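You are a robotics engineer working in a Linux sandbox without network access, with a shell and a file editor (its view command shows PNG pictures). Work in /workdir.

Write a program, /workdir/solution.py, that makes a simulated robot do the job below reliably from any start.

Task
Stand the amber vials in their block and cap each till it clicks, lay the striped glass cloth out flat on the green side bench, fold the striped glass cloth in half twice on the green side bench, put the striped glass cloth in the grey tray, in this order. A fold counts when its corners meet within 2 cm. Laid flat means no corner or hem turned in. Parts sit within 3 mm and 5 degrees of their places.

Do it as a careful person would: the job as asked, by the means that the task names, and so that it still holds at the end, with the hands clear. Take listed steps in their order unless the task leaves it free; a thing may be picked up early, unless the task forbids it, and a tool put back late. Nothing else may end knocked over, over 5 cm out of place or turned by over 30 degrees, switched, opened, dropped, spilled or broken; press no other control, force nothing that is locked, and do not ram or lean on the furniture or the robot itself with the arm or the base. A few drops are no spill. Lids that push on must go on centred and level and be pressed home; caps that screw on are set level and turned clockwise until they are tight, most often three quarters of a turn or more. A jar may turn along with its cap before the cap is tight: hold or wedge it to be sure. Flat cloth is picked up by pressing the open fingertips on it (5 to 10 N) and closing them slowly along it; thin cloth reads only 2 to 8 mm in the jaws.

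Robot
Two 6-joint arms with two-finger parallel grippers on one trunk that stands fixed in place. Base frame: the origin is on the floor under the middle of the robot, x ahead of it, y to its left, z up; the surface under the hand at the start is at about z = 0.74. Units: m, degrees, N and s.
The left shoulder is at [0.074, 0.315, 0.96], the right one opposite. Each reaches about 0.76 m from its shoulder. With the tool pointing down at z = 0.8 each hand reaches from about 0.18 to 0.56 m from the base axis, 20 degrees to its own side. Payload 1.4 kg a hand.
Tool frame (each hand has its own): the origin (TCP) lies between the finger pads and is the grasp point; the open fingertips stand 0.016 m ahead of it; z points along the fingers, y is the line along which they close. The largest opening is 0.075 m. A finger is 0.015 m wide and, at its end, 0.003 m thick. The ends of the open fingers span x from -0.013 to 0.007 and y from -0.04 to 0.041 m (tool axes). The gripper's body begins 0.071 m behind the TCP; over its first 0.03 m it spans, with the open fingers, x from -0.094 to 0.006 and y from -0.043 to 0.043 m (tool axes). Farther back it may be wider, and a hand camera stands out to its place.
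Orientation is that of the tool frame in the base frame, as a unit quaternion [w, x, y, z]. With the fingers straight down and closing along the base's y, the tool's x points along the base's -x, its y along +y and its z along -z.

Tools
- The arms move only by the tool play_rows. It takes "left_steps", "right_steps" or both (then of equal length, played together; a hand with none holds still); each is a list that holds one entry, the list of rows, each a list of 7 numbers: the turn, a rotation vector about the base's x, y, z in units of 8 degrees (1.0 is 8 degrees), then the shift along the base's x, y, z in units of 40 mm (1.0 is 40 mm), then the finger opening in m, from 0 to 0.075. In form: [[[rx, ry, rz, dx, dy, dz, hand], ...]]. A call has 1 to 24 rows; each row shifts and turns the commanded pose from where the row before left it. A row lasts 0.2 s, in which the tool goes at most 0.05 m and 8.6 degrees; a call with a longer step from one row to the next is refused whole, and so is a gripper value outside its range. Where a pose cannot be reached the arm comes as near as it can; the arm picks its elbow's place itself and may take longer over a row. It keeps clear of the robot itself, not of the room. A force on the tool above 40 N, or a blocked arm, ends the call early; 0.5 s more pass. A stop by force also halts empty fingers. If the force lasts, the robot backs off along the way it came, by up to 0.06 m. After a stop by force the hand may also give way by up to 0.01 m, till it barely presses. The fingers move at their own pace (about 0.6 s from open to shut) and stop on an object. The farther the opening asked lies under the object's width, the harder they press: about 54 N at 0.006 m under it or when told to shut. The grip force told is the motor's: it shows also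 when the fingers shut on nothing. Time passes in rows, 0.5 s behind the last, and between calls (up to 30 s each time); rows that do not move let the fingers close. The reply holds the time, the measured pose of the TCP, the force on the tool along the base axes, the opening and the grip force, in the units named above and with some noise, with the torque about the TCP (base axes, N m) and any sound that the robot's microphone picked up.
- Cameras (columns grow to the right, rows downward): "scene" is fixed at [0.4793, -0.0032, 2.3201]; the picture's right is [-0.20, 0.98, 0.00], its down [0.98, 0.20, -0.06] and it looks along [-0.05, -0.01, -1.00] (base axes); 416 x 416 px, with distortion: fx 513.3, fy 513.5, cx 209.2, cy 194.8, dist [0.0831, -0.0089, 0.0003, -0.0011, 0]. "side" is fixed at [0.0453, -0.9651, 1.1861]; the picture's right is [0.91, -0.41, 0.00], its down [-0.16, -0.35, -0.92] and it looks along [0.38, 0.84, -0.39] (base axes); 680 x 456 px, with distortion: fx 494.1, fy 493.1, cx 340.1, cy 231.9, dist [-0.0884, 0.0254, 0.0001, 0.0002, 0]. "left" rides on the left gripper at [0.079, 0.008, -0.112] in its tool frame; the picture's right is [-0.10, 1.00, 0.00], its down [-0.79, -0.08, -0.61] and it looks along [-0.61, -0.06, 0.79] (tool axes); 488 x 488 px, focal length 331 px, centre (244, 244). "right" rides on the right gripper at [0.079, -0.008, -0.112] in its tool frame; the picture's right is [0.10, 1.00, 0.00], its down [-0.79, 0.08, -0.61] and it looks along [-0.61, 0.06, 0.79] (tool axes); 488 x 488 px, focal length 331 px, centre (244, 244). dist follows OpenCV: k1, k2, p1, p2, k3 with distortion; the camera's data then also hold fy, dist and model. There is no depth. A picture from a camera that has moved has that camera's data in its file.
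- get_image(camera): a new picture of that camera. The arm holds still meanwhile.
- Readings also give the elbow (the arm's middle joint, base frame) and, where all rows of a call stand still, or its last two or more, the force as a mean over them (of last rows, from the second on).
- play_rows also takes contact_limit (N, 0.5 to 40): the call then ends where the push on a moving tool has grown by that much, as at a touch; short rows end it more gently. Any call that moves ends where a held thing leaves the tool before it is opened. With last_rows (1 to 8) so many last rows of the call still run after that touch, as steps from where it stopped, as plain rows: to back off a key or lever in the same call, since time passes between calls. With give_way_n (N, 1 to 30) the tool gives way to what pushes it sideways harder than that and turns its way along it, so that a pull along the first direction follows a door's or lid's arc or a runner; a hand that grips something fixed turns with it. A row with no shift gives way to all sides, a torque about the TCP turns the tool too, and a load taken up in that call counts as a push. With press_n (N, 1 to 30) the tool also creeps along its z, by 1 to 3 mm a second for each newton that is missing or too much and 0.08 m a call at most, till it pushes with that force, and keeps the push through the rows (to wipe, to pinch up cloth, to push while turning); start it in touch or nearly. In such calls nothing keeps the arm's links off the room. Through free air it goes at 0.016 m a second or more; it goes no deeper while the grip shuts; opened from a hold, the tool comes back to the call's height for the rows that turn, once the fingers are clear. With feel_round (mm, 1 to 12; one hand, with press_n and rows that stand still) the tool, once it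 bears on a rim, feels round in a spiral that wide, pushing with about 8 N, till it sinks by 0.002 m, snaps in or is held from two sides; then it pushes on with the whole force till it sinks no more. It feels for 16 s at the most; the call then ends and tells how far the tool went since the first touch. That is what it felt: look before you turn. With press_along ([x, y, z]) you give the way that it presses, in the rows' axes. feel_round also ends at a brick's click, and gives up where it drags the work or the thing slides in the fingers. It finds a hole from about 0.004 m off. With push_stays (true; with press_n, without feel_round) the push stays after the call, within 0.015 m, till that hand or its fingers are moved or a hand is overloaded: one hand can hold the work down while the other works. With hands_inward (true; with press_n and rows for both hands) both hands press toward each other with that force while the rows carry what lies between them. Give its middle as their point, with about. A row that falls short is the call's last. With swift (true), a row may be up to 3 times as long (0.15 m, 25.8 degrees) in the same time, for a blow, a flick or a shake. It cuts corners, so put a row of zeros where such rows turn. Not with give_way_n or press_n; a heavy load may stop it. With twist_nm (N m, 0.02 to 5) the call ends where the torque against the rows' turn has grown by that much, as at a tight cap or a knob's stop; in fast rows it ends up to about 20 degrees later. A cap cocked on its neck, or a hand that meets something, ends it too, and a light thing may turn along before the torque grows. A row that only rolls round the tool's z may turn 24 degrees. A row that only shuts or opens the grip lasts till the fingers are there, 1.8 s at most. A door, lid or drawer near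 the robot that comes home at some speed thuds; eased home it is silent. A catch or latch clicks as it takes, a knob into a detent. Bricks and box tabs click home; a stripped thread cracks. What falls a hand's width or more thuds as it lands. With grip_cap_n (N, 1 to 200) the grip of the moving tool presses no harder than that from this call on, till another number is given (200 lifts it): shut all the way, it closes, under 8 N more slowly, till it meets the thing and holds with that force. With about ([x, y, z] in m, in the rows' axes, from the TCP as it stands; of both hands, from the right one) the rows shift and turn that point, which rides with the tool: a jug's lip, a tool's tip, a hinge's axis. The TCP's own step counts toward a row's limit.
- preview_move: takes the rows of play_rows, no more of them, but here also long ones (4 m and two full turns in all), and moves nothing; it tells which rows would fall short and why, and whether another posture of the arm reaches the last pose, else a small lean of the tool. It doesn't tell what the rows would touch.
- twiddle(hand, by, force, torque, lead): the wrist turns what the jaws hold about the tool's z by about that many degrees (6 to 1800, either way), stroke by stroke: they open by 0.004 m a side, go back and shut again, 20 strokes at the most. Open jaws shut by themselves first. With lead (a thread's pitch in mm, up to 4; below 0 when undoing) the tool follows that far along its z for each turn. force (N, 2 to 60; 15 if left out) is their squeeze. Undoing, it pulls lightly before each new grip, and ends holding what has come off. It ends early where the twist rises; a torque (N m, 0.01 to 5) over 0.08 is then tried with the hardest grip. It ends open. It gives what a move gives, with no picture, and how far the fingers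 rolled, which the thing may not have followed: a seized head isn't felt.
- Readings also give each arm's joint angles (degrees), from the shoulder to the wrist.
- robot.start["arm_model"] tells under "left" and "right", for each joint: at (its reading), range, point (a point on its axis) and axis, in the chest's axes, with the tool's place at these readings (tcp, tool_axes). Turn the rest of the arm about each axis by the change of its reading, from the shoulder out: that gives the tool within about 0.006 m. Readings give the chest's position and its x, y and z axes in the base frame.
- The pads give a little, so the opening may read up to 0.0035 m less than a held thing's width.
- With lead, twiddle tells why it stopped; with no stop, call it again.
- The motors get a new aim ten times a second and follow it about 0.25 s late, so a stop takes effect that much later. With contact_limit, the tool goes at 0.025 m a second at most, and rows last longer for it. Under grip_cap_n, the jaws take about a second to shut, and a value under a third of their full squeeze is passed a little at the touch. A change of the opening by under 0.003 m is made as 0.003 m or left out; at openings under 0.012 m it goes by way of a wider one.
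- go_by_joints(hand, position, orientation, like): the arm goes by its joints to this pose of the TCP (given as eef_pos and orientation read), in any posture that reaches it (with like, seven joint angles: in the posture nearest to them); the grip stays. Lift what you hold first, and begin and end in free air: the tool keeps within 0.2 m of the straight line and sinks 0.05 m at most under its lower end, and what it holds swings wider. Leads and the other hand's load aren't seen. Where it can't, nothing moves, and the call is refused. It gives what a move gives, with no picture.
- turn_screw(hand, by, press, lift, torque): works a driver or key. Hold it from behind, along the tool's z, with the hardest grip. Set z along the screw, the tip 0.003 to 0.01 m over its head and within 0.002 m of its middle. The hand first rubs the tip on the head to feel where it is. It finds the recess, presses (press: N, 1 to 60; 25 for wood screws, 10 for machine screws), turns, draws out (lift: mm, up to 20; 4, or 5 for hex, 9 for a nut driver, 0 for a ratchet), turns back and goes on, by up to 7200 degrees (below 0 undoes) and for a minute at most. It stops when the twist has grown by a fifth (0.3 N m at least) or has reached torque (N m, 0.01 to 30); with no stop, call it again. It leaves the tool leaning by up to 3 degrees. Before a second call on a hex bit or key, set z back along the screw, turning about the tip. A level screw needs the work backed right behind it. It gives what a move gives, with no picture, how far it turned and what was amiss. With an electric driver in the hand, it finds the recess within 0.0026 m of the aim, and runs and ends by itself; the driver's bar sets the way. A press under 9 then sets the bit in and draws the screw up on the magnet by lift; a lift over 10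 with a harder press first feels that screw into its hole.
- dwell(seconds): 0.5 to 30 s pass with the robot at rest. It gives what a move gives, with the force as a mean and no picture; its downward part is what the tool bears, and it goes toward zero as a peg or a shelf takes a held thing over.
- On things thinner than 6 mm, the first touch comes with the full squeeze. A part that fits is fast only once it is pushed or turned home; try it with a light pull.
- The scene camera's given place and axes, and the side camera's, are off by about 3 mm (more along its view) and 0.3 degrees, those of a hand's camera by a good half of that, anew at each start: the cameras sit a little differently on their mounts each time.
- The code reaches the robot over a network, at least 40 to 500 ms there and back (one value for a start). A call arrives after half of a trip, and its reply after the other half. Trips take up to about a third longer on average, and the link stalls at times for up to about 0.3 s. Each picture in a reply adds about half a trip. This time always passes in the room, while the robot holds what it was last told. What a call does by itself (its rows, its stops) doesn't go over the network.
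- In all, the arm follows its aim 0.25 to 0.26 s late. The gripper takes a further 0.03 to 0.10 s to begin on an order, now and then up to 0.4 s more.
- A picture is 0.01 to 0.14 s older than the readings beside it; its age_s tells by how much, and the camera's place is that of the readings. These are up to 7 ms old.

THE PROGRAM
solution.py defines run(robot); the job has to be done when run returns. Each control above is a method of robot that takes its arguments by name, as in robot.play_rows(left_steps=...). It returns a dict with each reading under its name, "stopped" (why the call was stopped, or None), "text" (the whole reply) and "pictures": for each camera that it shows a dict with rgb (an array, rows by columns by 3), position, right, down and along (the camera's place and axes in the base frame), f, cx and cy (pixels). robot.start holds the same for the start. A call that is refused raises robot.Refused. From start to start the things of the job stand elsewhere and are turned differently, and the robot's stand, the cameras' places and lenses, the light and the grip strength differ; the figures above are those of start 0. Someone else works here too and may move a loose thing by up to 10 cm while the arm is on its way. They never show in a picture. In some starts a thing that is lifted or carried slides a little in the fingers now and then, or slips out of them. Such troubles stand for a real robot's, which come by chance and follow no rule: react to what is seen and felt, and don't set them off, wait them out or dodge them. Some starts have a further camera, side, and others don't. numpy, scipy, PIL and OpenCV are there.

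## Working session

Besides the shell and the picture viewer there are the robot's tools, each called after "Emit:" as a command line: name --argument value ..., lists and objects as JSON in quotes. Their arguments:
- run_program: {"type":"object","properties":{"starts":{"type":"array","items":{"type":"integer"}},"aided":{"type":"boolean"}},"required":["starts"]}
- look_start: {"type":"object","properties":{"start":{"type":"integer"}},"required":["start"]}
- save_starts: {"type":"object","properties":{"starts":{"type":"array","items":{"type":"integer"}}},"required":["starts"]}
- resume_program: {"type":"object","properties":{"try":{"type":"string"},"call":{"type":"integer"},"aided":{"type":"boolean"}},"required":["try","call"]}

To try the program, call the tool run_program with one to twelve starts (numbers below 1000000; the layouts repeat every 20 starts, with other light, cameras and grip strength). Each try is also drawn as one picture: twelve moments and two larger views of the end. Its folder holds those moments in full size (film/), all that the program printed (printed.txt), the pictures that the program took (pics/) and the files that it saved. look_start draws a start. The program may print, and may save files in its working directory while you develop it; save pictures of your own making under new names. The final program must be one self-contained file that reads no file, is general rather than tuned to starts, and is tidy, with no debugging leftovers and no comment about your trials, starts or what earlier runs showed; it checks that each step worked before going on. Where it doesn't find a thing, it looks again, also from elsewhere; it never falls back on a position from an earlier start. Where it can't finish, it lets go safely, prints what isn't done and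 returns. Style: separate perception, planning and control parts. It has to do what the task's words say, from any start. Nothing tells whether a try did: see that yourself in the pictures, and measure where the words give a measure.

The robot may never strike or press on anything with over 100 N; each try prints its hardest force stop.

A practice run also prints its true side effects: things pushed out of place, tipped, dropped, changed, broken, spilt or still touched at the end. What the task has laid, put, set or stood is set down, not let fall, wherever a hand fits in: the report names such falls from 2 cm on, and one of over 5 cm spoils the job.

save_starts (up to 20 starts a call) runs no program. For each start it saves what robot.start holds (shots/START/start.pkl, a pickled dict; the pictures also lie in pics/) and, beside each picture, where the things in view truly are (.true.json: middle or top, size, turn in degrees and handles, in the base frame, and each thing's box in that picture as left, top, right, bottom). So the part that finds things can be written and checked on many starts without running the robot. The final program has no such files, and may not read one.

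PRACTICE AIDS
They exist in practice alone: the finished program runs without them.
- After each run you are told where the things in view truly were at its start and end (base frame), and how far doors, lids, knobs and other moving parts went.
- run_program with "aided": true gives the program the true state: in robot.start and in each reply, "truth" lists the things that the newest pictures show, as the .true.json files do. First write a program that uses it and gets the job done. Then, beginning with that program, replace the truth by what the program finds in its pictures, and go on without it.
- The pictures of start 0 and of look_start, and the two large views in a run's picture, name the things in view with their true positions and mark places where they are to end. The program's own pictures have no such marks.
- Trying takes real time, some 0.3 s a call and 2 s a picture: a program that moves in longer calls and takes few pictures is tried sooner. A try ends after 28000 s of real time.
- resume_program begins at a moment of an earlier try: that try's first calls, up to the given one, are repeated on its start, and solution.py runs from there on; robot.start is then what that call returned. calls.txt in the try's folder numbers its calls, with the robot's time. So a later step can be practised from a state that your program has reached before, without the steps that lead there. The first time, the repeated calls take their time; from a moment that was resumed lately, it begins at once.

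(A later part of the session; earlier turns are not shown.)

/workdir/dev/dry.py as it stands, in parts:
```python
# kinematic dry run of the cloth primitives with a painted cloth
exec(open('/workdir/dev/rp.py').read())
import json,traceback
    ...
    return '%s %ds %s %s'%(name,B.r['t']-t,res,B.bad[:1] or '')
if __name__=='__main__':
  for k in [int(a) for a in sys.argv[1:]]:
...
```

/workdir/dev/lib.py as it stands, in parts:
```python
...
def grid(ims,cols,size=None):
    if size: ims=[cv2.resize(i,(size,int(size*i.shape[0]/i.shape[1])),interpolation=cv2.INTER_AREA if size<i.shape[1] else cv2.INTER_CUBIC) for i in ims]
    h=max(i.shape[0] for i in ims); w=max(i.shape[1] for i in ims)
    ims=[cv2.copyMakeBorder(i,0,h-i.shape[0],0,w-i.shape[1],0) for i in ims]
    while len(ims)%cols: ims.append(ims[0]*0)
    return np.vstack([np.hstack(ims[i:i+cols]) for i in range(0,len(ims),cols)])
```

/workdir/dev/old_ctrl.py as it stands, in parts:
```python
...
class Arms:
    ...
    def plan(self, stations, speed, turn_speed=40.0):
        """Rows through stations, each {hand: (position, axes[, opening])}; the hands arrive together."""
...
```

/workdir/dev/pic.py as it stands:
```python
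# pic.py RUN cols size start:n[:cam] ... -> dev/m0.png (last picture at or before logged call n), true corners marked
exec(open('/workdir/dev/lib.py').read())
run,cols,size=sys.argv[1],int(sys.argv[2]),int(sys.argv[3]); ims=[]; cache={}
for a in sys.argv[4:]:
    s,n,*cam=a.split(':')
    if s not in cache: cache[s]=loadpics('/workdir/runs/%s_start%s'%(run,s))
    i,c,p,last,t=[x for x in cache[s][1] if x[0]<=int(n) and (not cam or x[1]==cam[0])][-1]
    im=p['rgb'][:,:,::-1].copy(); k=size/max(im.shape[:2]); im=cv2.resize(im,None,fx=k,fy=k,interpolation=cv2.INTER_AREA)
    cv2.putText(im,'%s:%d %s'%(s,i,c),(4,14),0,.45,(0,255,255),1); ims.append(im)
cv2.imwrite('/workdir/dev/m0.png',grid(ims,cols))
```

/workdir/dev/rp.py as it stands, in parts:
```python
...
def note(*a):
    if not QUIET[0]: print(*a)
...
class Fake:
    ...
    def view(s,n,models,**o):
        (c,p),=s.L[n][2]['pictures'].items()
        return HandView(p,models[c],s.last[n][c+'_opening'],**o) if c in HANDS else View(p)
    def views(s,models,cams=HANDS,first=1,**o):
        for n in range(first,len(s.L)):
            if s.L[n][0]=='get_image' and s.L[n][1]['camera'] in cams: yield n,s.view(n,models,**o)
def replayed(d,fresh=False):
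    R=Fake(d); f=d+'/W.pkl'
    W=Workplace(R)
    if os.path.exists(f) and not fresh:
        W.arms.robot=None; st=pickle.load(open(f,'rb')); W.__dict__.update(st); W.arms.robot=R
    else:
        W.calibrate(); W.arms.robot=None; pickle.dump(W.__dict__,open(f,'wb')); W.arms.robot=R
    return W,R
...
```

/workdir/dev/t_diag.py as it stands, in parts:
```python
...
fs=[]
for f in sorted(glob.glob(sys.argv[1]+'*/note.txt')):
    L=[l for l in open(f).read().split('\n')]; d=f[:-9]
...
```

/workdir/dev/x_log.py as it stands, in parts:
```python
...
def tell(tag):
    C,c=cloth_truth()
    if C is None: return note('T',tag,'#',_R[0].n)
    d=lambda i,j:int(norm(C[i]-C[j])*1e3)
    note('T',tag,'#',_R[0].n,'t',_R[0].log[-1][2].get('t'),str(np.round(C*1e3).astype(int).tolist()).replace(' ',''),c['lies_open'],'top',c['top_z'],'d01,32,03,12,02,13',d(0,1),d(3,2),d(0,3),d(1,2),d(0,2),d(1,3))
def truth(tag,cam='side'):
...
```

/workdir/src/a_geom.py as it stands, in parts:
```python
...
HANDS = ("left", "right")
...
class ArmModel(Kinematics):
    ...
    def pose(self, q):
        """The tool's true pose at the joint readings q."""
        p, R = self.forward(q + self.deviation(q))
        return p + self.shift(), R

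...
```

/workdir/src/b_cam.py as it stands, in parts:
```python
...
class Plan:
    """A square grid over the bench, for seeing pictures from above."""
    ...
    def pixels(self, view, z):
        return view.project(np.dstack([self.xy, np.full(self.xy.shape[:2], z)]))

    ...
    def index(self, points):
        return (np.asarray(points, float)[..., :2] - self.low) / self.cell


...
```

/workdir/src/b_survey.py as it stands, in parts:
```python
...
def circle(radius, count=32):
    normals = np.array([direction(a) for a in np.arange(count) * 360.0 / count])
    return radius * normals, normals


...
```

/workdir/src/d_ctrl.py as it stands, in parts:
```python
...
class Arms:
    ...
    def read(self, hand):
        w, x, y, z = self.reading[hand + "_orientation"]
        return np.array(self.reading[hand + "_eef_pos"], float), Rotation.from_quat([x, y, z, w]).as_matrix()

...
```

View /workdir/dev/m0.png

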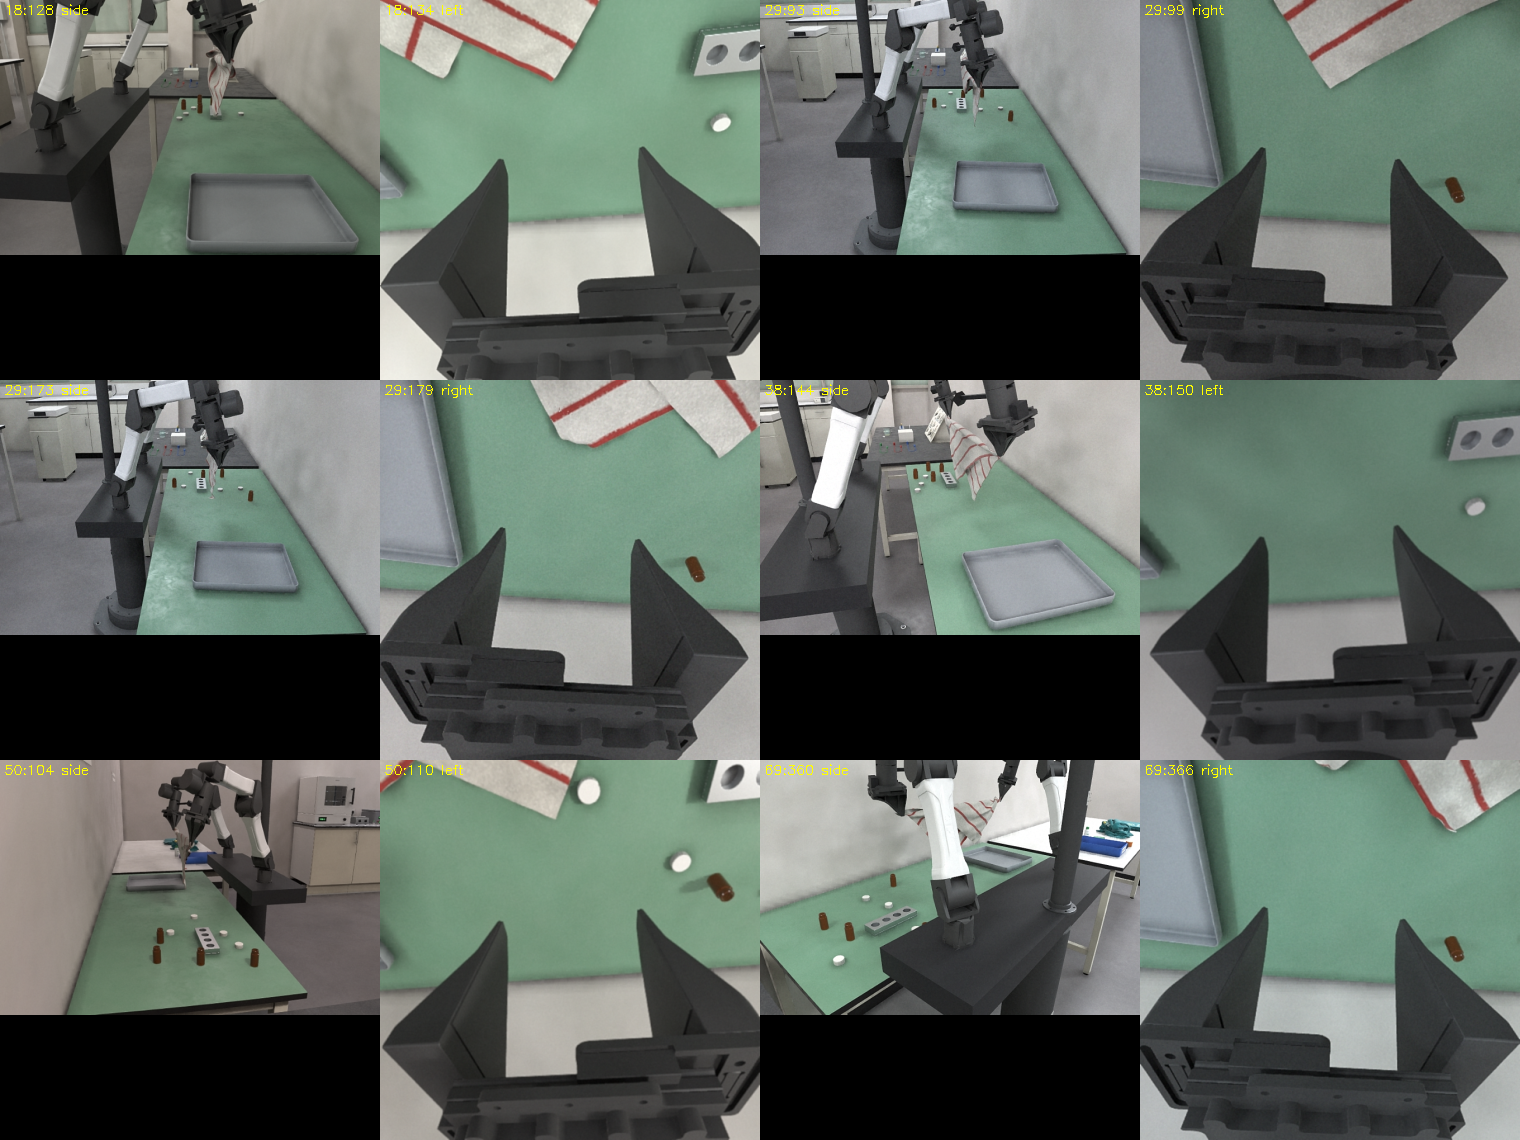

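```bash
cd /workdir; cat src/b_cam.py; cat src/c_plan.py | head -80
```

```text
# =====================================================================================================
# Perception: cameras, colours and edges
# =====================================================================================================

class View:
    """A picture with its camera's lens and pose (axes: right, down, along as columns)."""

    range = 3.0

    def __init__(self, picture):
        self.rgb = np.asarray(picture["rgb"])
        self.position = np.array(picture["position"], float)
        axes = np.column_stack([picture["right"], picture["down"], picture["along"]])
        self.axes = Rotation.from_matrix(axes).as_matrix()
        self.focal = vec(picture["f"], picture.get("fy", picture["f"]))
        self.centre = vec(picture["cx"], picture["cy"]) - 0.5
        self.dist = np.array(picture.get("dist", np.zeros(5)), float)
        self.clear = np.ones(self.rgb.shape[:2], np.float32)
        self.measure_colours()

    def measure_colours(self):
        """Logarithms of brightness and of colour ratios, the latter freed of the camera's cast by the bench's colour."""
        logs = np.log(cv2.GaussianBlur(self.rgb.astype(np.float32), (0, 0), 0.6) + 8.0)
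        self.light = logs.mean(axis=2)
        self.green = logs[..., 1] - 0.5 * (logs[..., 0] + logs[..., 2])
        self.bench_green = float(np.clip(np.percentile(self.green[self.clear > 0], 90), 0.17, 0.26))
        bench = (self.green > 0.75 * self.bench_green) & (self.green < 0.3) & (self.clear > 0)
        warm = logs[..., 0] - logs[..., 2]
        self.bench_light = float(np.median(self.light[bench] if bench.sum() > 500 else self.light))
        warm -= np.median(warm[bench]) + 0.07 if bench.sum() > 500 else 0.0
        self.red, self.amber = warm / 2 - self.green, warm / 2 + self.green

    def hide(self, points, border):
        """Marks the picture of a convex thing as telling nothing."""
        shape = np.zeros(self.clear.shape, np.uint8)
        cv2.fillConvexPoly(shape, cv2.convexHull(np.round(self.project(points)).astype(np.int32)), 1)
        self.clear[cv2.dilate(shape, np.ones((2 * border + 1,) * 2, np.uint8)) > 0] = 0

    def project(self, points, pose=None):
        position, axes = pose or (self.position, self.axes)
        local = (np.asarray(points, float) - position) @ axes
        xy = local[..., :2] / np.maximum(local[..., 2:], 1e-3)
        return self.distort(xy) * self.focal + self.centre

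    def distort(self, xy):
        if not self.dist.any():
            return xy
        k1, k2, p1, p2, k3 = self.dist
        x, y = xy[..., 0], xy[..., 1]
        r2 = np.minimum(x * x + y * y, 2.0)
        gain = 1 + r2 * (k1 + r2 * (k2 + r2 * k3))
        return np.stack([x * gain + 2 * p1 * x * y + p2 * (r2 + 2 * x * x),
                         y * gain + 2 * p2 * x * y + p1 * (r2 + 2 * y * y)], axis=-1)

    def rays(self, pixels):
        seen = (np.asarray(pixels, float) - self.centre) / self.focal
        xy = seen
        for _ in range(6):
            xy = xy + seen - self.distort(xy)
        return np.concatenate([xy, np.ones_like(xy[..., :1])], axis=-1) @ self.axes.T

    def on_plane(self, pixels, z):
        rays = self.rays(pixels)
        return self.position + rays * (z - self.position[2]) / np.minimum(rays[..., 2:], -1e-3)


class HandView(View):
    """A hand camera's picture. Its pose follows the arm's calibration; the gripper is masked out."""

    range = 0.8

    def __init__(self, picture, model, opening, border=7):
        super().__init__(picture)
        self.model, self.opening, self.play = model, opening, np.zeros(6)
        tool = self.axes @ model.seat[1].T
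        self.joints = model.solve(self.position - tool @ model.seat[0], tool)[0]
        for slab in gripper_slabs(opening):
            cv2.fillConvexPoly(self.clear, cv2.convexHull(self.project(slab, model.true_seat()).astype(np.int32)), 0)
        self.clear[380:] = 0
        self.clear = cv2.erode(self.clear, np.ones((2 * border + 1,) * 2, np.uint8))
        self.measure_colours()
        self.refresh()

    def refresh(self):
        self.tool = self.model.pose(self.joints + self.play)
        self.position, self.axes = self.model.camera(*self.tool)
        return self


def sample(image, pixels, outside=0.0):
    pixels = np.asarray(pixels, float)
    return ndimage.map_coordinates(image, [pixels[..., 1], pixels[..., 0]], order=1, cval=outside)


def greenness(view, pixels):
    """1 on the bare bench, 0 on things that are not green, nan where the picture does not tell."""
    level = np.clip(sample(view.green, pixels) / view.bench_green, 0.0, 1.0)
    return np.where(sample(view.clear, pixels) > 0.99, level, np.nan)


class Plan:
    """A square grid over the bench, for seeing pictures from above."""

    def __init__(self, low, high, cell):
        self.low, self.cell = np.asarray(low, float)[:2], cell
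        self.xy = np.stack(np.meshgrid(*(np.arange(low[i], high[i], cell) for i in (0, 1)), indexing="ij"), axis=-1)

    def pixels(self, view, z):
        return view.project(np.dstack([self.xy, np.full(self.xy.shape[:2], z)]))

    def point(self, index, z=BENCH_Z):
        return at_height(self.low + np.asarray(index, float) * self.cell, z)

    def index(self, points):
        return (np.asarray(points, float)[..., :2] - self.low) / self.cell


def trace_edges(view, image, points, normals, reach, tangents=None):
    """Searches across a projected outline for where the image rises outward, or a list of images changes either way.

    Gives those pixels, the directions of the search and which of them were found."""
    start = view.project(points)
    along = view.project(points + 1e-4 * (np.cross(UP, normals) if tangents is None else tangents)) - start
    across = along[:, ::-1] * (1, -1) / np.maximum(np.linalg.norm(along, axis=1, keepdims=True), 1e-9)
    across *= np.sign(np.sum((view.project(points + 1e-4 * normals) - start) * across, axis=1))[:, None]
    steps = np.arange(-reach - 1.0, reach + 1.01, 0.5)
    pixels = start[:, None] + steps[None, :, None] * across[:, None]
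    values = np.array([sample(layer, pixels) for layer in (image if isinstance(image, list) else [image])])
    rise = values[..., 4:] - values[..., :-4]
    rise = np.linalg.norm(rise, axis=0) if isinstance(image, list) else rise[0]
    best = rise.argmax(axis=1)
    inner = np.clip(best, 1, rise.shape[1] - 2)
    a, b, c = (rise[np.arange(len(points)), inner + k] for k in (-1, 0, 1))
    offset = steps[2:-2][inner] + 0.25 * np.clip((a - c) / np.minimum(a - 2 * b + c, -1e-6), -1, 1)
    found = (b > 0.06) & (best == inner) & (sample(view.clear, pixels).min(axis=1) > 0.99)
    return start + offset[:, None] * across, across, found


def largest(mask):
    labels, count = ndimage.label(mask)
    return labels == np.argmax(np.bincount(labels.ravel())[1:]) + 1 if count else mask


def peaks(score, least, apart, most):
    """Indices of the highest local maxima."""
    found = np.argwhere((score >= least) & (score == ndimage.maximum_filter(score, 2 * apart + 1)))
    return found[np.argsort(-score[tuple(found.T)])[:most]]


def find_fingertips(views):
    """Pixels of the two open fingertips, which stand dark at the same place in all these pictures of one hand."""
    light = np.percentile([v.light for v in views], 75, axis=0).astype(np.float32)
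    tips = []
    for u, v in np.round(views[0].project(FINGERTIPS, views[0].model.seat)).astype(int):
        patch = cv2.resize(light[v - 28:v + 32, u - 30:u + 30], None, fx=4, fy=4, interpolation=cv2.INTER_CUBIC)
        labels = ndimage.label(patch < (np.percentile(patch, 3) + np.median(patch[:60])) / 2)[0]
        rows, columns = np.nonzero(labels == np.argmax(np.bincount(labels[-1], minlength=2)[1:]) + 1)
        if len(rows) < 500 or rows.min() == 0:
            return None
        end = rows < rows.min() + 32
        tips.append((vec(columns[end].mean(), rows[end].mean()) + 0.5) / 4 - 0.5 + (u - 30, v - 28))
    return np.array(tips)


# =====================================================================================================
# Planning: paths, views and grips
# =====================================================================================================

def line(model, start, end, count):
    """Poses from start to end: straight where the arm can, else by way of its joints."""
    (p0, R0), (p1, R1) = start, end
    turn, parts = rotvec(R1 @ R0.T), np.arange(1, count + 1) / count
    poses = [(p0 + (p1 - p0) * s, rot(turn * s) @ R0) for s in parts]
    if min(model.margin(p, R) for p, R in poses) < min(model.margin(p0, R0), model.margin(p1, R1), 1.5) - 0.2:
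        q0, q1 = model.joints(p0, R0), model.joints(p1, R1)
        poses = [model.pose(q0 + (q1 - q0) * s) for s in parts]
    return poses


def plan_rows(models, poses, jaws, stations, speed, turn_speed=38.0):
    """One (position, axes, opening) per row and hand, from the present poses through the stations."""
    hands = [h for h in HANDS if any(h in station for station in stations)]
    tracks, jaws = {h: [] for h in hands}, dict(jaws)
    for station in stations:
        goals = {h: (np.asarray(station[h][0], float), station[h][1]) if h in station else poses[h] for h in hands}
        jaws.update({h: station[h][2] for h in station if len(station[h]) > 2})
        count = 1
        while True:
            lines = {h: line(models[h], poses[h], goals[h], count) for h in hands}
            excess = max(max(norm(b[0] - a[0]) / speed, np.degrees(norm(rotvec(b[1] @ a[1].T))) / turn_speed)
                         for h in hands for a, b in zip([poses[h]] + lines[h], lines[h])) / 0.2
            if excess <= 1.0 or count > 200:
                break
            count = max(count + 1, int(np.ceil(count * excess)))
        for h in hands:
            tracks[h] += [(p, R, jaws[h]) for p, R in lines[h]]
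        poses = goals
    return tracks


def lookout(model, outward, heading):
    """A high pose near the arm's base, turned this many degrees to the arm's own side."""
    side = np.sign(model.base[1])
    return at_height(model.base, 1.0) + 0.22 * direction(side * outward), tool_axes(side * heading, 5)


def gaze(model, target, distance, turn=0.0, tilt=0.0, row=120):
    """A pose from which the hand camera sees the target clear of the fingers, as near to the wishes as the arm gets."""
    sight = model.seat[1] @ unit([0, (row - 244) / 331, 1])
    options = [(abs(t - tilt) + 0.3 * abs(a - turn), t, a) for t in range(-20, 61, 4) for a in turn + np.arange(-90, 91, 15)]
    for _, t, a in sorted(options):
        R = tool_axes(model.radial(target) + a, t)
        p = target - R @ (distance * sight + model.seat[0])
        if p[2] > BENCH_Z + 0.10 and model.margin(p, R) > 3 and model.distance(p) > 0.17:
            return p, R
    return None


def hand_cloud(model, opening):
    """Points on the fingers, the gripper's body, the wrist and the camera, in the tool's axes."""
    corners = gripper_slabs(opening).reshape(-1, 2, 2, 2, 3)
    steps = [np.array([(1 - s, s) for s in np.linspace(0, 1, n)]) for n in (4, 5, 2)]
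    points = np.einsum("ai,bj,ck,nijkx->nabcx", *steps, corners).reshape(-1, 3)
    wrist = [circle(0.036, 10)[0] + (0, 0, z) for z in (-0.1, -0.13, -0.16)]
    camera = model.seat[0] + np.array(np.meshgrid(*[(-0.013, 0.013)] * 3)).reshape(3, -1).T
    rod = np.linspace(model.seat[0], (0.02, 0, model.seat[0][2]), 5) + (0, 0, 0.008)
    return np.vstack([points, *wrist, camera, rod])


class Room:
    """What a hand must keep clear of: posts (x, y, radius, top) on the bench, and the wall behind it."""

    def __init__(self, posts, survey):
        self.posts, self.wall = np.array(posts, float).reshape(-1, 4), survey.bench.pose[0] + BENCH_DEPTH
        self.on_bench = lambda spot: survey.ends[0] + 0.06 < spot[1] < survey.ends[1] - 0.06

    def clearance(self, points):
        beside = np.linalg.norm(points[:, None, :2] - self.posts[:, :2], axis=2) - self.posts[:, 2]
        return min(np.maximum(beside, 2 * (points[:, 2:] - self.posts[:, 3])).min(initial=1.0), self.wall - points[:, 0].max())


class Grip:
```

```bash
cd /workdir; cat > dev/looks.py <<'E'
# collects all 'look' states of a run: views, survey, truth -> dev/looks_RUN.pkl
exec(open('/workdir/dev/rp.py').read())
import re
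def collect(run):
    out=[]
    for d in sorted(glob.glob('/workdir/runs/%s_start*'%run)):
        W,R=replayed(d); s=int(d.split('start')[-1]); last=0
        for l in open(d+'/note.txt'):
            m=re.match(r'tray \[(.*)\]',l)
            if m: W.survey.tray.pose=np.array(m.group(1).split(),float)
            m=re.match(r'T look # (\d+) .*?(\[\[.*\]\]) (\S+)',l)
            if not m: continue
            n=int(m.group(1)); C=np.array(json.loads(m.group(2)))/1e3
            if C[:,2].min()<.5: break
            ns=[]; k=n
            while R.L[k][0]=='get_image' or R.L[k-1][0]=='get_image' or (R.L[k-2][0]=='get_image' and len(ns)<4):
                if R.L[k][0]=='get_image' and R.L[k][1]['camera'] in HANDS: ns.append(k)
                k-=1
            out.append(dict(s=s,n=n,C=C,open=float(m.group(3)),ns=ns[::-1][-6:],tray=W.survey.tray.pose.copy(),d=d))
    return out
_cache={}
def state(e):
    if e['d'] not in _cache: _cache[e['d']]=replayed(e['d'])
    W,R=_cache[e['d']]; W.survey.tray.pose=e['tray']
    return W,[R.view(k,W.models) for k in e['ns']]
def mosaic(views,plan,z=.742):
    ws=[];ims=[]
    for v in views:
        px=plan.pixels(v,z).astype(np.float32); ins=cv2.remap(cv2.distanceTransform(np.pad(v.clear,1).astype(np.uint8),cv2.DIST_L2,3)[1:-1,1:-1],px,None,cv2.INTER_LINEAR)
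        h=v.position[2]-z; sp=np.sum((plan.xy-v.position[:2])**2,-1); ws.append((np.clip(ins/15-.07,0,1)**2*h**6/(h*h+sp)**5)**4+1e-20); ims.append(cv2.remap(v.rgb[:,:,::-1].copy(),px,None,cv2.INTER_CUBIC))
    ws=np.array(ws); return ((ws[...,None]*np.array(ims)).sum(0)/ws.sum(0)[...,None]).astype(np.uint8)
if __name__=='__main__':
    E=collect(sys.argv[1]); pickle.dump(E,open('/workdir/dev/looks_%s.pkl'%sys.argv[1],'wb'))
    print([(i,e['s'],e['n'],e['open'],len(e['ns'])) for i,e in enumerate(E)])
E
time python3 dev/looks.py 018
cat > dev/t_look.py <<'E'
__name__='x'; exec(open('/workdir/dev/looks.py').read())
E=pickle.load(open('/workdir/dev/looks_%s.pkl'%sys.argv[1],'rb')); ims=[]; half=float(sys.argv[2])
for i in map(int,sys.argv[3:]):
    e=E[i]; W,V=state(e); c=(e['C'].max(0)+e['C'].min(0))/2; plan=Plan(c[:2]-(half*.85,half),c[:2]+(half*.85,half),half/190); im=mosaic(V,plan)
    for k,p in enumerate(e['C']): cv2.circle(im,tuple(plan.index(p)[::-1].astype(int).tolist()),6,(0,255,255) if k in(1,2) else (255,0,255),1)
    cv2.putText(im,'%d: %d:%d %.2f'%(i,e['s'],e['n'],e['open']),(4,14),0,.45,(0,255,255),1); ims.append(im[:322,:380])
cv2.imwrite('/workdir/dev/m0.png',grid(ims,4))
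E
```

```text
[(0, 18, 46, 0.27, 5), (1, 18, 160, 0.91, 4), (2, 18, 175, 0.93, 4), (3, 18, 203, 0.9, 4), (4, 18, 221, 0.92, 4), (5, 18, 247, 0.5, 4), (6, 18, 273, 0.25, 4), (7, 21, 45, 0.23, 5), (8, 21, 76, 0.22, 4), (9, 21, 151, 0.2, 4), (10, 21, 216, 0.18, 4), (11, 21, 304, 0.31, 4), (12, 21, 362, 0.22, 4), (13, 29, 35, 0.25, 5), (14, 29, 114, 0.37, 4), (15, 29, 198, 0.32, 0), (16, 29, 211, 0.32, 0), (17, 29, 270, 0.24, 4), (18, 29, 327, 0.24, 5), (19, 38, 46, 0.27, 5), (20, 38, 110, 0.45, 4), (21, 49, 35, 0.25, 5), (22, 49, 125, 0.73, 4), (23, 49, 220, 0.92, 4), (24, 49, 235, 0.93, 4), (25, 49, 258, 0.94, 4), (26, 49, 275, 0.92, 4), (27, 49, 291, 0.92, 4), (28, 49, 317, 0.5, 4), (29, 49, 345, 0.27, 4), (30, 50, 46, 0.25, 5), (31, 50, 136, 0.83, 4), (32, 50, 152, 0.83, 4), (33, 50, 172, 0.29, 4), (34, 50, 255, 0.17, 4), (35, 50, 341, 0.49, 4), (36, 58, 45, 0.27, 5), (37, 58, 110, 0.46, 4), (38, 64, 35, 0.25, 5), (39, 64, 124, 0.22, 4), (40, 64, 188, 0.24, 4), (41, 64, 274, 0.22, 4), (42, 69, 35, 0.25, 5), (43, 69, 64, 0.28, 0), (44, 69, 154, 0.22, 4), (45, 69, 186, 0.16, 4), (46, 69, 276, 0.67, 4), (47, 78, 45, 0.27, 5), (48, 78, 106, 0.43, 4), (49, 78, 164, 0.23, 4), (50, 78, 283, 0.47, 4), (51, 85, 47, 0.28, 5), (52, 85, 102, 0.18, 4), (53, 85, 134, 0.29, 5), (54, 85, 227, 0.24, 4), (55, 85, 323, 0.2, 4), (56, 85, 353, 0.24, 0), (57, 9, 35, 0.25, 5), (58, 9, 133, 0.23, 4), (59, 9, 171, 0.22, 0), (60, 9, 268, 0.2, 4), (61, 9, 297, 0.26, 0)]
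real	0m46.037s
user	0m45.472s
sys	0m1.517s
```

```bash
cd /workdir; python3 dev/t_look.py 018 .19 0 7 13 30 38 51 9 17 39 44 49 54
```

```text
(no output)
```

View /workdir/dev/m0.png

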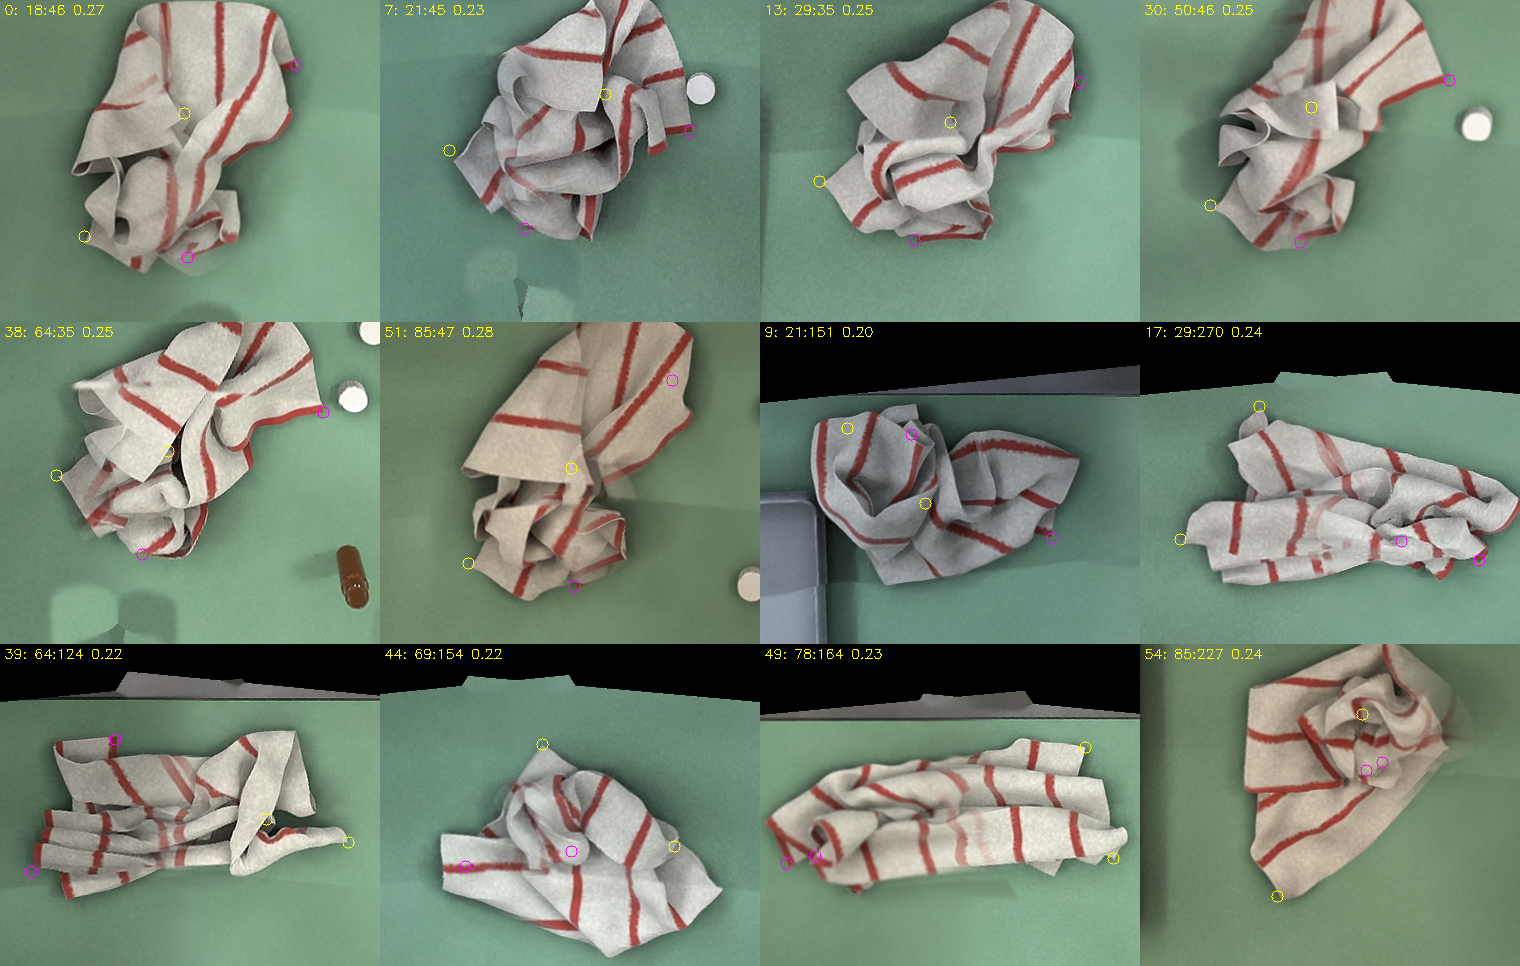

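```bash
cd /workdir; python3 dev/t_look.py 018 .3 1 2 3 14 20 22 23 25 31 35 37 46 48 50 11 33
```

```text
(no output)
```

View /workdir/dev/m0.png

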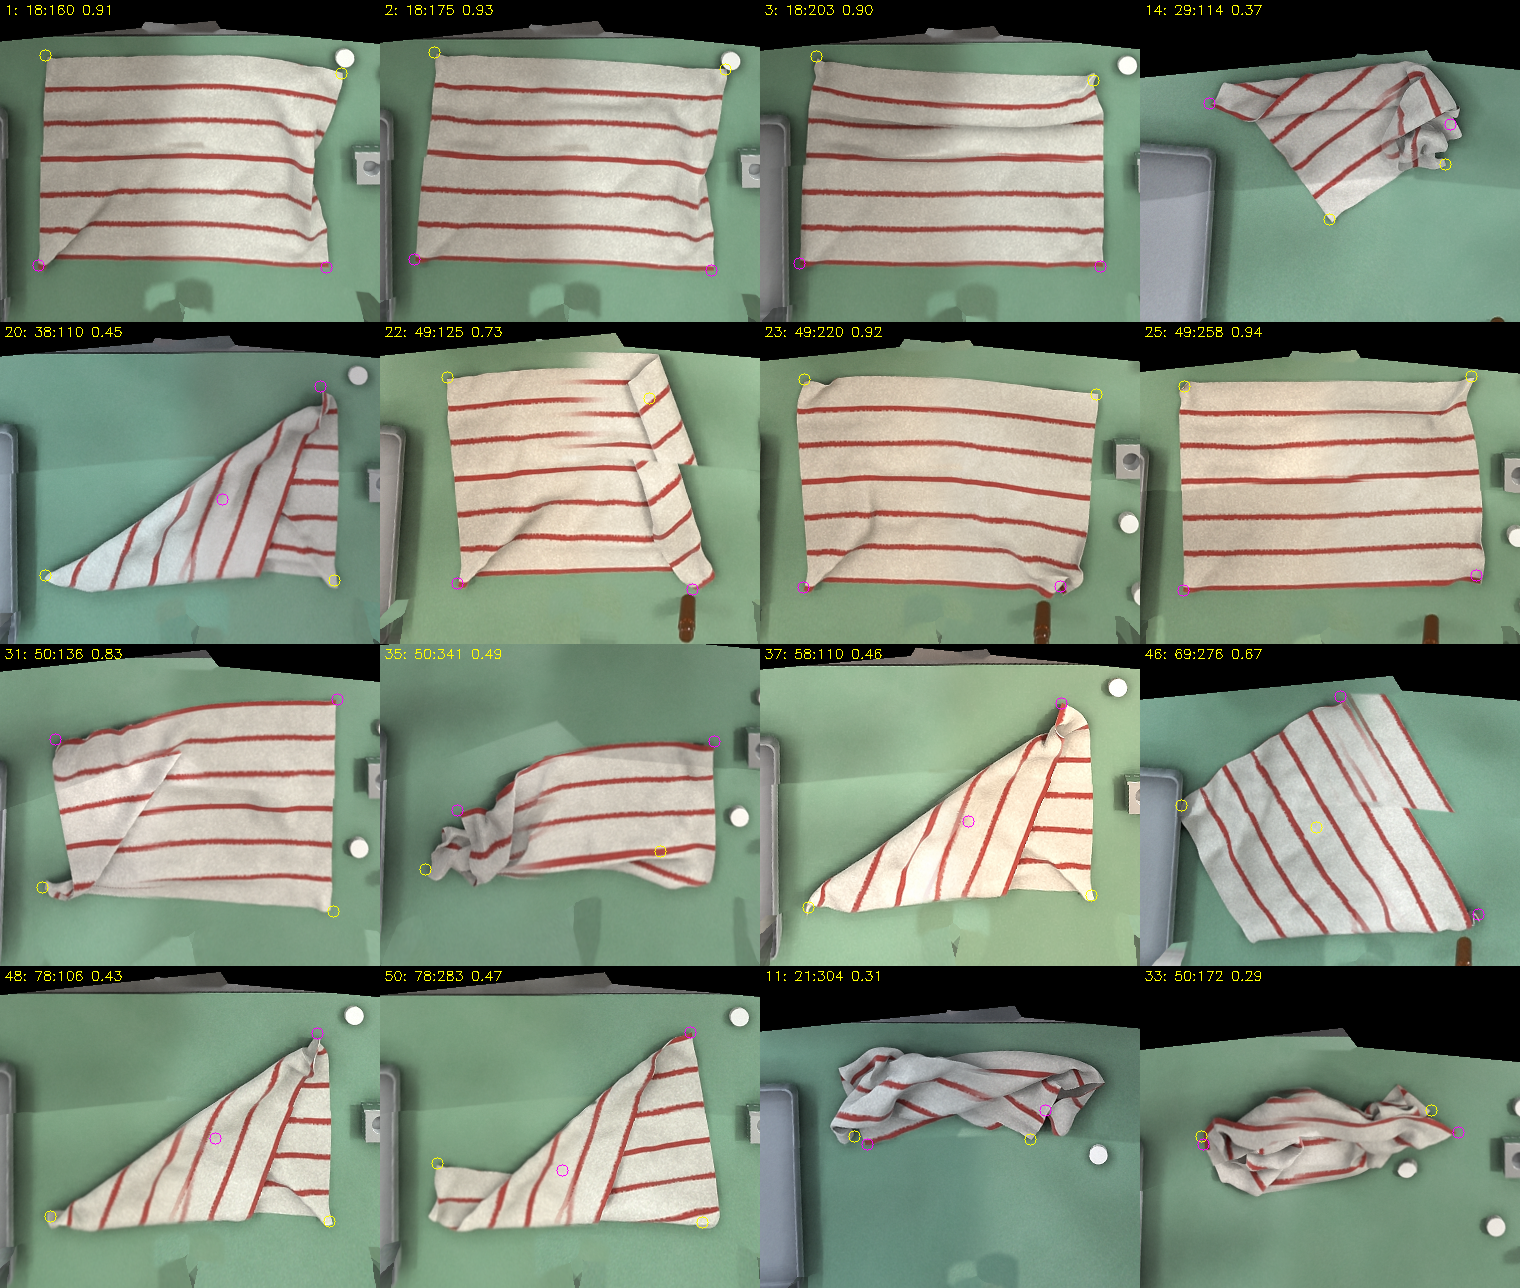

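```bash
cd /workdir/runs; for s in 18 49; do echo == $s; awk '/^Q 0.9/{f=1} f' 018_start$s/note.txt | sed -e 's/t None //' -e 's/np.float64//g' -e 's/array//g' -e 's/d01,32,03,12,02,13/d/' -e 's/  */ /g' | cut -c1-150; done
```

```text
== 18
Q 0.92 [459. 332. 454. 311.] [99. 99. 61. 90.] 18 31 True False 4
 pressed ('left', ([-1., 1., 1.]), -44, (7.3)) ('right', ([-1., 0., 1.]), 45, (6.6))
 lifted ('left', 0.0021) ('right', 0.0)
TROUBLE the fingers did not catch the cloth
T look # 175 [[641,-214,741],[314,-183,741],[341,276,741],[659,254,742]] 0.93 top 0.765 d 328 318 468 459 574 556
Q 0.94 [476. 326. 470. 341.] [24. 90. 81. 90.] 8 31 True False 4
 pressed ('left', ([-2., -0., -0.]), -45, (5.7)) ('right', ([1., 1., 1.]), 45, (7.5))
 #182 t=285.2 play_rows {'stopped': 'stopped in row 2 (left hand): the held thing left the tool; the commanded pose is now the measured one'}
 lifted ('left', 0.0021) ('right', 0.0018)
 taut 0.480 0.448
T taut # 191 [[504,-211,800],[468,-209,1092],[487,236,1096],[502,256,823]] 0.13 top 1.122 d 294 274 467 445 536 538
T look # 203 [[640,-233,741],[313,-207,745],[351,231,741],[644,242,744]] 0.9 top 0.765 d 328 293 475 439 546 557
Q 0.91 [441. 323. 478. 302.] [93. 90. 87. 93.] 10 10 True False 4
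 pressed ('left', ([-2., 2., -1.]), 45, (8.8)) ('right', ([ 2., -2., 3.]), 120, (7.7))
 #210 t=329.3 play_rows {'stopped': 'stopped in row 5 (right hand): the held thing left the tool; the commanded pose is now the measured one'}
 lifted ('left', 0.0) ('right', 0.0021)
TROUBLE the fingers did not catch the cloth
T look # 221 [[640,-223,761],[325,-219,741],[342,246,741],[660,234,743]] 0.92 top 0.761 d 315 318 457 465 556 563
Q 0.93 [458. 330. 464. 318.] [96. 96. 54. 84.] 6 16 True True 4
 stripe left -5.5
 stripe right -1.5
 pressed ('left', ([-0., -1., -1.]), -91, (6.9)) ('right', ([-1., 0., -1.]), 88, (8.0))
 lifted ('left', 0.0021) ('right', 0.0021)
T hanging # 236 [[505,-224,759],[500,-217,758],[507,238,770],[512,244,767]] 0.11 top 0.931 d 8 8 468 455 462 461
T look # 247 [[513,-218,748],[508,-217,747],[513,253,755],[517,251,757]] 0.5 top 0.757 d 5 4 469 470 471 468
Q 0.49 [466. 162. 472. 164.] [96. 93. 84. 93.] 8 5 False False 4
T middle [443. 21. 740.] # 253 [[513,-218,748],[508,-217,747],[513,253,755],[517,251,757]] 0.5 top 0.757 d 5 4 469 470 471 468
 pressed ('left', ([ 2., -0., 1.]), 0, (3.2))
 lifted ('left', 0.0031)
 lay [ 0.6026 0. 0.967 -90. 0. ] [ 0.3456 0. 0.757 -90. 45. ]
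T hanging # 262 [[551,-76,773],[566,-73,775],[587,-96,780],[585,-97,782]] 0.07 top 1.004 d 15 3 40 31 41 31
T laid # 265 [[505,-86,744],[516,-70,741],[547,-94,750],[544,-99,750]] 0.25 top 0.773 d 19 5 41 40 43 41
T look # 273 [[505,-86,745],[516,-70,741],[548,-93,749],[545,-99,750]] 0.25 top 0.762 d 19 6 42 40 43 41
Q 0.26 [160. 231. 158. 244.] [96. 96. 93. 93.] 14 5 False False 4
tray [ 0.5616 -0.3743 0.0109] 0.98 0 False
 rim 0.0029
tray [ 0.5561 -0.3005 0.0087] 1.00 0 False
 pressed ('right', ([0., 1., 4.]), 84, (8.6))
 lifted ('right', 0.0042)
 lay [ 0.6931 -0.2993 0.981 90.4957 0. ] [ 0.4561 -0.3013 0.759 90.4957 -35. ]
T hanging # 296 [[676,-338,769],[686,-332,778],[704,-364,774],[722,-343,776]] 0.09 top 0.998 d 14 27 46 36 38 37
T laid # 299 [[607,-361,751],[643,-344,745],[664,-372,757],[668,-361,752]] 0.23 top 0.778 d 40 12 61 37 58 31
T end # 304 [[608,-361,751],[643,-344,745],[664,-372,757],[668,-361,752]] 0.24 top 0.776 d 39 12 60 37 57 31
T end # 306 [[608,-361,751],[643,-344,745],[664,-372,757],[668,-361,752]] 0.24 top 0.776 d 39 12 60 37 57 31
real time 1200.331285238266
== 49
Q 0.93 [461. 328. 432. 304.] [ 96. 100. 58. 112.] 20 12 True False 4
 pressed ('left', ([-0., -1., 1.]), -44, (6.6)) ('right', ([-0., -0., 2.]), 45, (8.8))
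 lifted ('left', 0.0022) ('right', 0.0)
TROUBLE the fingers did not catch the cloth
T look # 235 [[591,-358,744],[260,-341,749],[289,119,749],[595,75,756]] 0.93 top 0.757 d 331 309 433 460 564 534
Q 0.95 [463. 330. 456. 301.] [ 77. 90. 80. 116.] 24 8 True False 4
 pressed ('left', ([-0., 0., 0.]), -44, (4.3)) ('right', ([-0., -1., 2.]), 45, (10.6))
 lifted ('left', 0.0025) ('right', 0.0017)
 taut 0.455 0.425
T taut # 246 [[455,-337,792],[410,-355,1101],[405,107,1101],[464,113,851]] 0.13 top 1.124 d 312 256 453 462 543 533
T look # 258 [[583,-357,743],[261,-354,756],[245,99,756],[559,107,758]] 0.94 top 0.76 d 322 314 464 453 567 548
Q 0.96 [460. 320. 470. 320.] [ 68. 110. 80. 96.] 12 10 True True 4
 stripe left 1.0
 stripe right -2.2
 pressed ('left', ([-0., -0., 0.]), -88, (4.2)) ('right', ([-1., -1., 2.]), 91, (6.6))
 lifted ('left', 0.0) ('right', 0.0022)
TROUBLE the fingers did not catch the cloth
T look # 275 [[560,-371,744],[278,-354,756],[259,107,749],[581,93,758]] 0.92 top 0.766 d 282 322 464 461 564 540
Q 0.94 [471. 280. 469. 332.] [ 84. 113. 81. 96.] 12 7 True False 4
 pressed ('left', ([-1., 1., 1.]), 44, (2.3)) ('right', ([-1., 0., 1.]), -44, (7.0))
 lifted ('left', 0.0) ('right', 0.0022)
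TROUBLE the fingers did not catch the cloth
T look # 291 [[565,-370,748],[274,-354,756],[269,110,747],[594,78,758]] 0.92 top 0.758 d 291 326 449 464 563 537
Q 0.94 [466. 303. 450. 344.] [ 90. 106. 48. 90.] 13 17 True False 4
 stripe left -2.2
 stripe right None
 pressed ('left', ([ 0., -1., -1.]), -93, (7.6)) ('right', ([-1., -2., 1.]), 86, (6.8))
 lifted ('left', 0.002) ('right', 0.0022)
T hanging # 306 [[413,-371,778],[388,-353,786],[422,101,753],[449,92,758]] 0.12 top 0.94 d 31 28 464 456 472 450
T look # 317 [[482,-375,748],[463,-358,741],[497,100,741],[494,88,760]] 0.5 top 0.76 d 26 22 463 459 475 447
Q 0.49 [467. 164. 465. 163.] [ 90. 90. 87. 100.] 10 12 False False 4
T middle [ 418. -135. 740.] # 324 [[482,-375,748],[463,-358,741],[497,100,741],[494,88,760]] 0.5 top 0.76 d 26 22 463 459 475 447
 pressed ('right', ([ 2., -0., 3.]), -2, (6.4))
 #327 t=507.1 play_rows {'stopped': 'stopped in row 10 (right hand): the held thing left the tool; the commanded pose is now the measured one'}
 lifted ('right', 0.0031)
 lay [ 0.587 -0.1 0.967 90. 0. ] [ 0.33 -0.1 0.754 90. -30. ]
T hanging # 334 [[580,-13,769],[609,-84,760],[563,-9,765],[547,-37,767]] 0.07 top 0.995 d 77 32 40 88 17 78
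T laid # 337 [[537,-19,745],[538,-95,741],[527,-8,746],[483,-34,741]] 0.26 top 0.776 d 76 51 56 87 14 82
T look # 345 [[537,-18,745],[536,-95,741],[527,-8,746],[483,-34,741]] 0.27 top 0.768 d 77 51 56 87 14 80
Q 0.26 [162. 232. 169. 235.] [ 90. 103. 103. 99.] 16 4 False False 4
tray [ 0.505 -0.5431 -0.071 ] 0.97 0 False
 pressed ('right', ([-2., -2., 5.]), 0, (8.4))
 lifted ('right', 0.0084)
 lay [ 0.6416 -0.5528 0.981 -4.0684 0. ] [ 0.4052 -0.536 0.752 -4.0684 0. ]
T hanging # 361 [[680,-547,821],[654,-547,765],[662,-487,751],[567,-499,762]] 0.13 top 1.011 d 61 96 136 62 93 99
T laid # 364 [[571,-568,780],[628,-552,748],[650,-511,748],[510,-516,745]] 0.23 top 0.801 d 67 140 87 46 102 123
T end # 369 [[568,-569,777],[623,-550,746],[645,-509,747],[506,-514,745]] 0.26 top 0.8 d 65 139 88 46 102 122
T end # 371 [[568,-569,777],[623,-550,746],[645,-509,747],[506,-514,745]] 0.26 top 0.8 d 65 139 88 46 102 122
real time 1537.6911008358002
```

```bash
cd /workdir; python3 dev/pic.py 018 4 400 18:262:left 18:262:side 18:265:left 18:265:side 18:270:left 18:273:left 18:296:right 18:306:right 49:334:right 49:337:right 49:345:right 49:371:right
```

```text
(no output)
```

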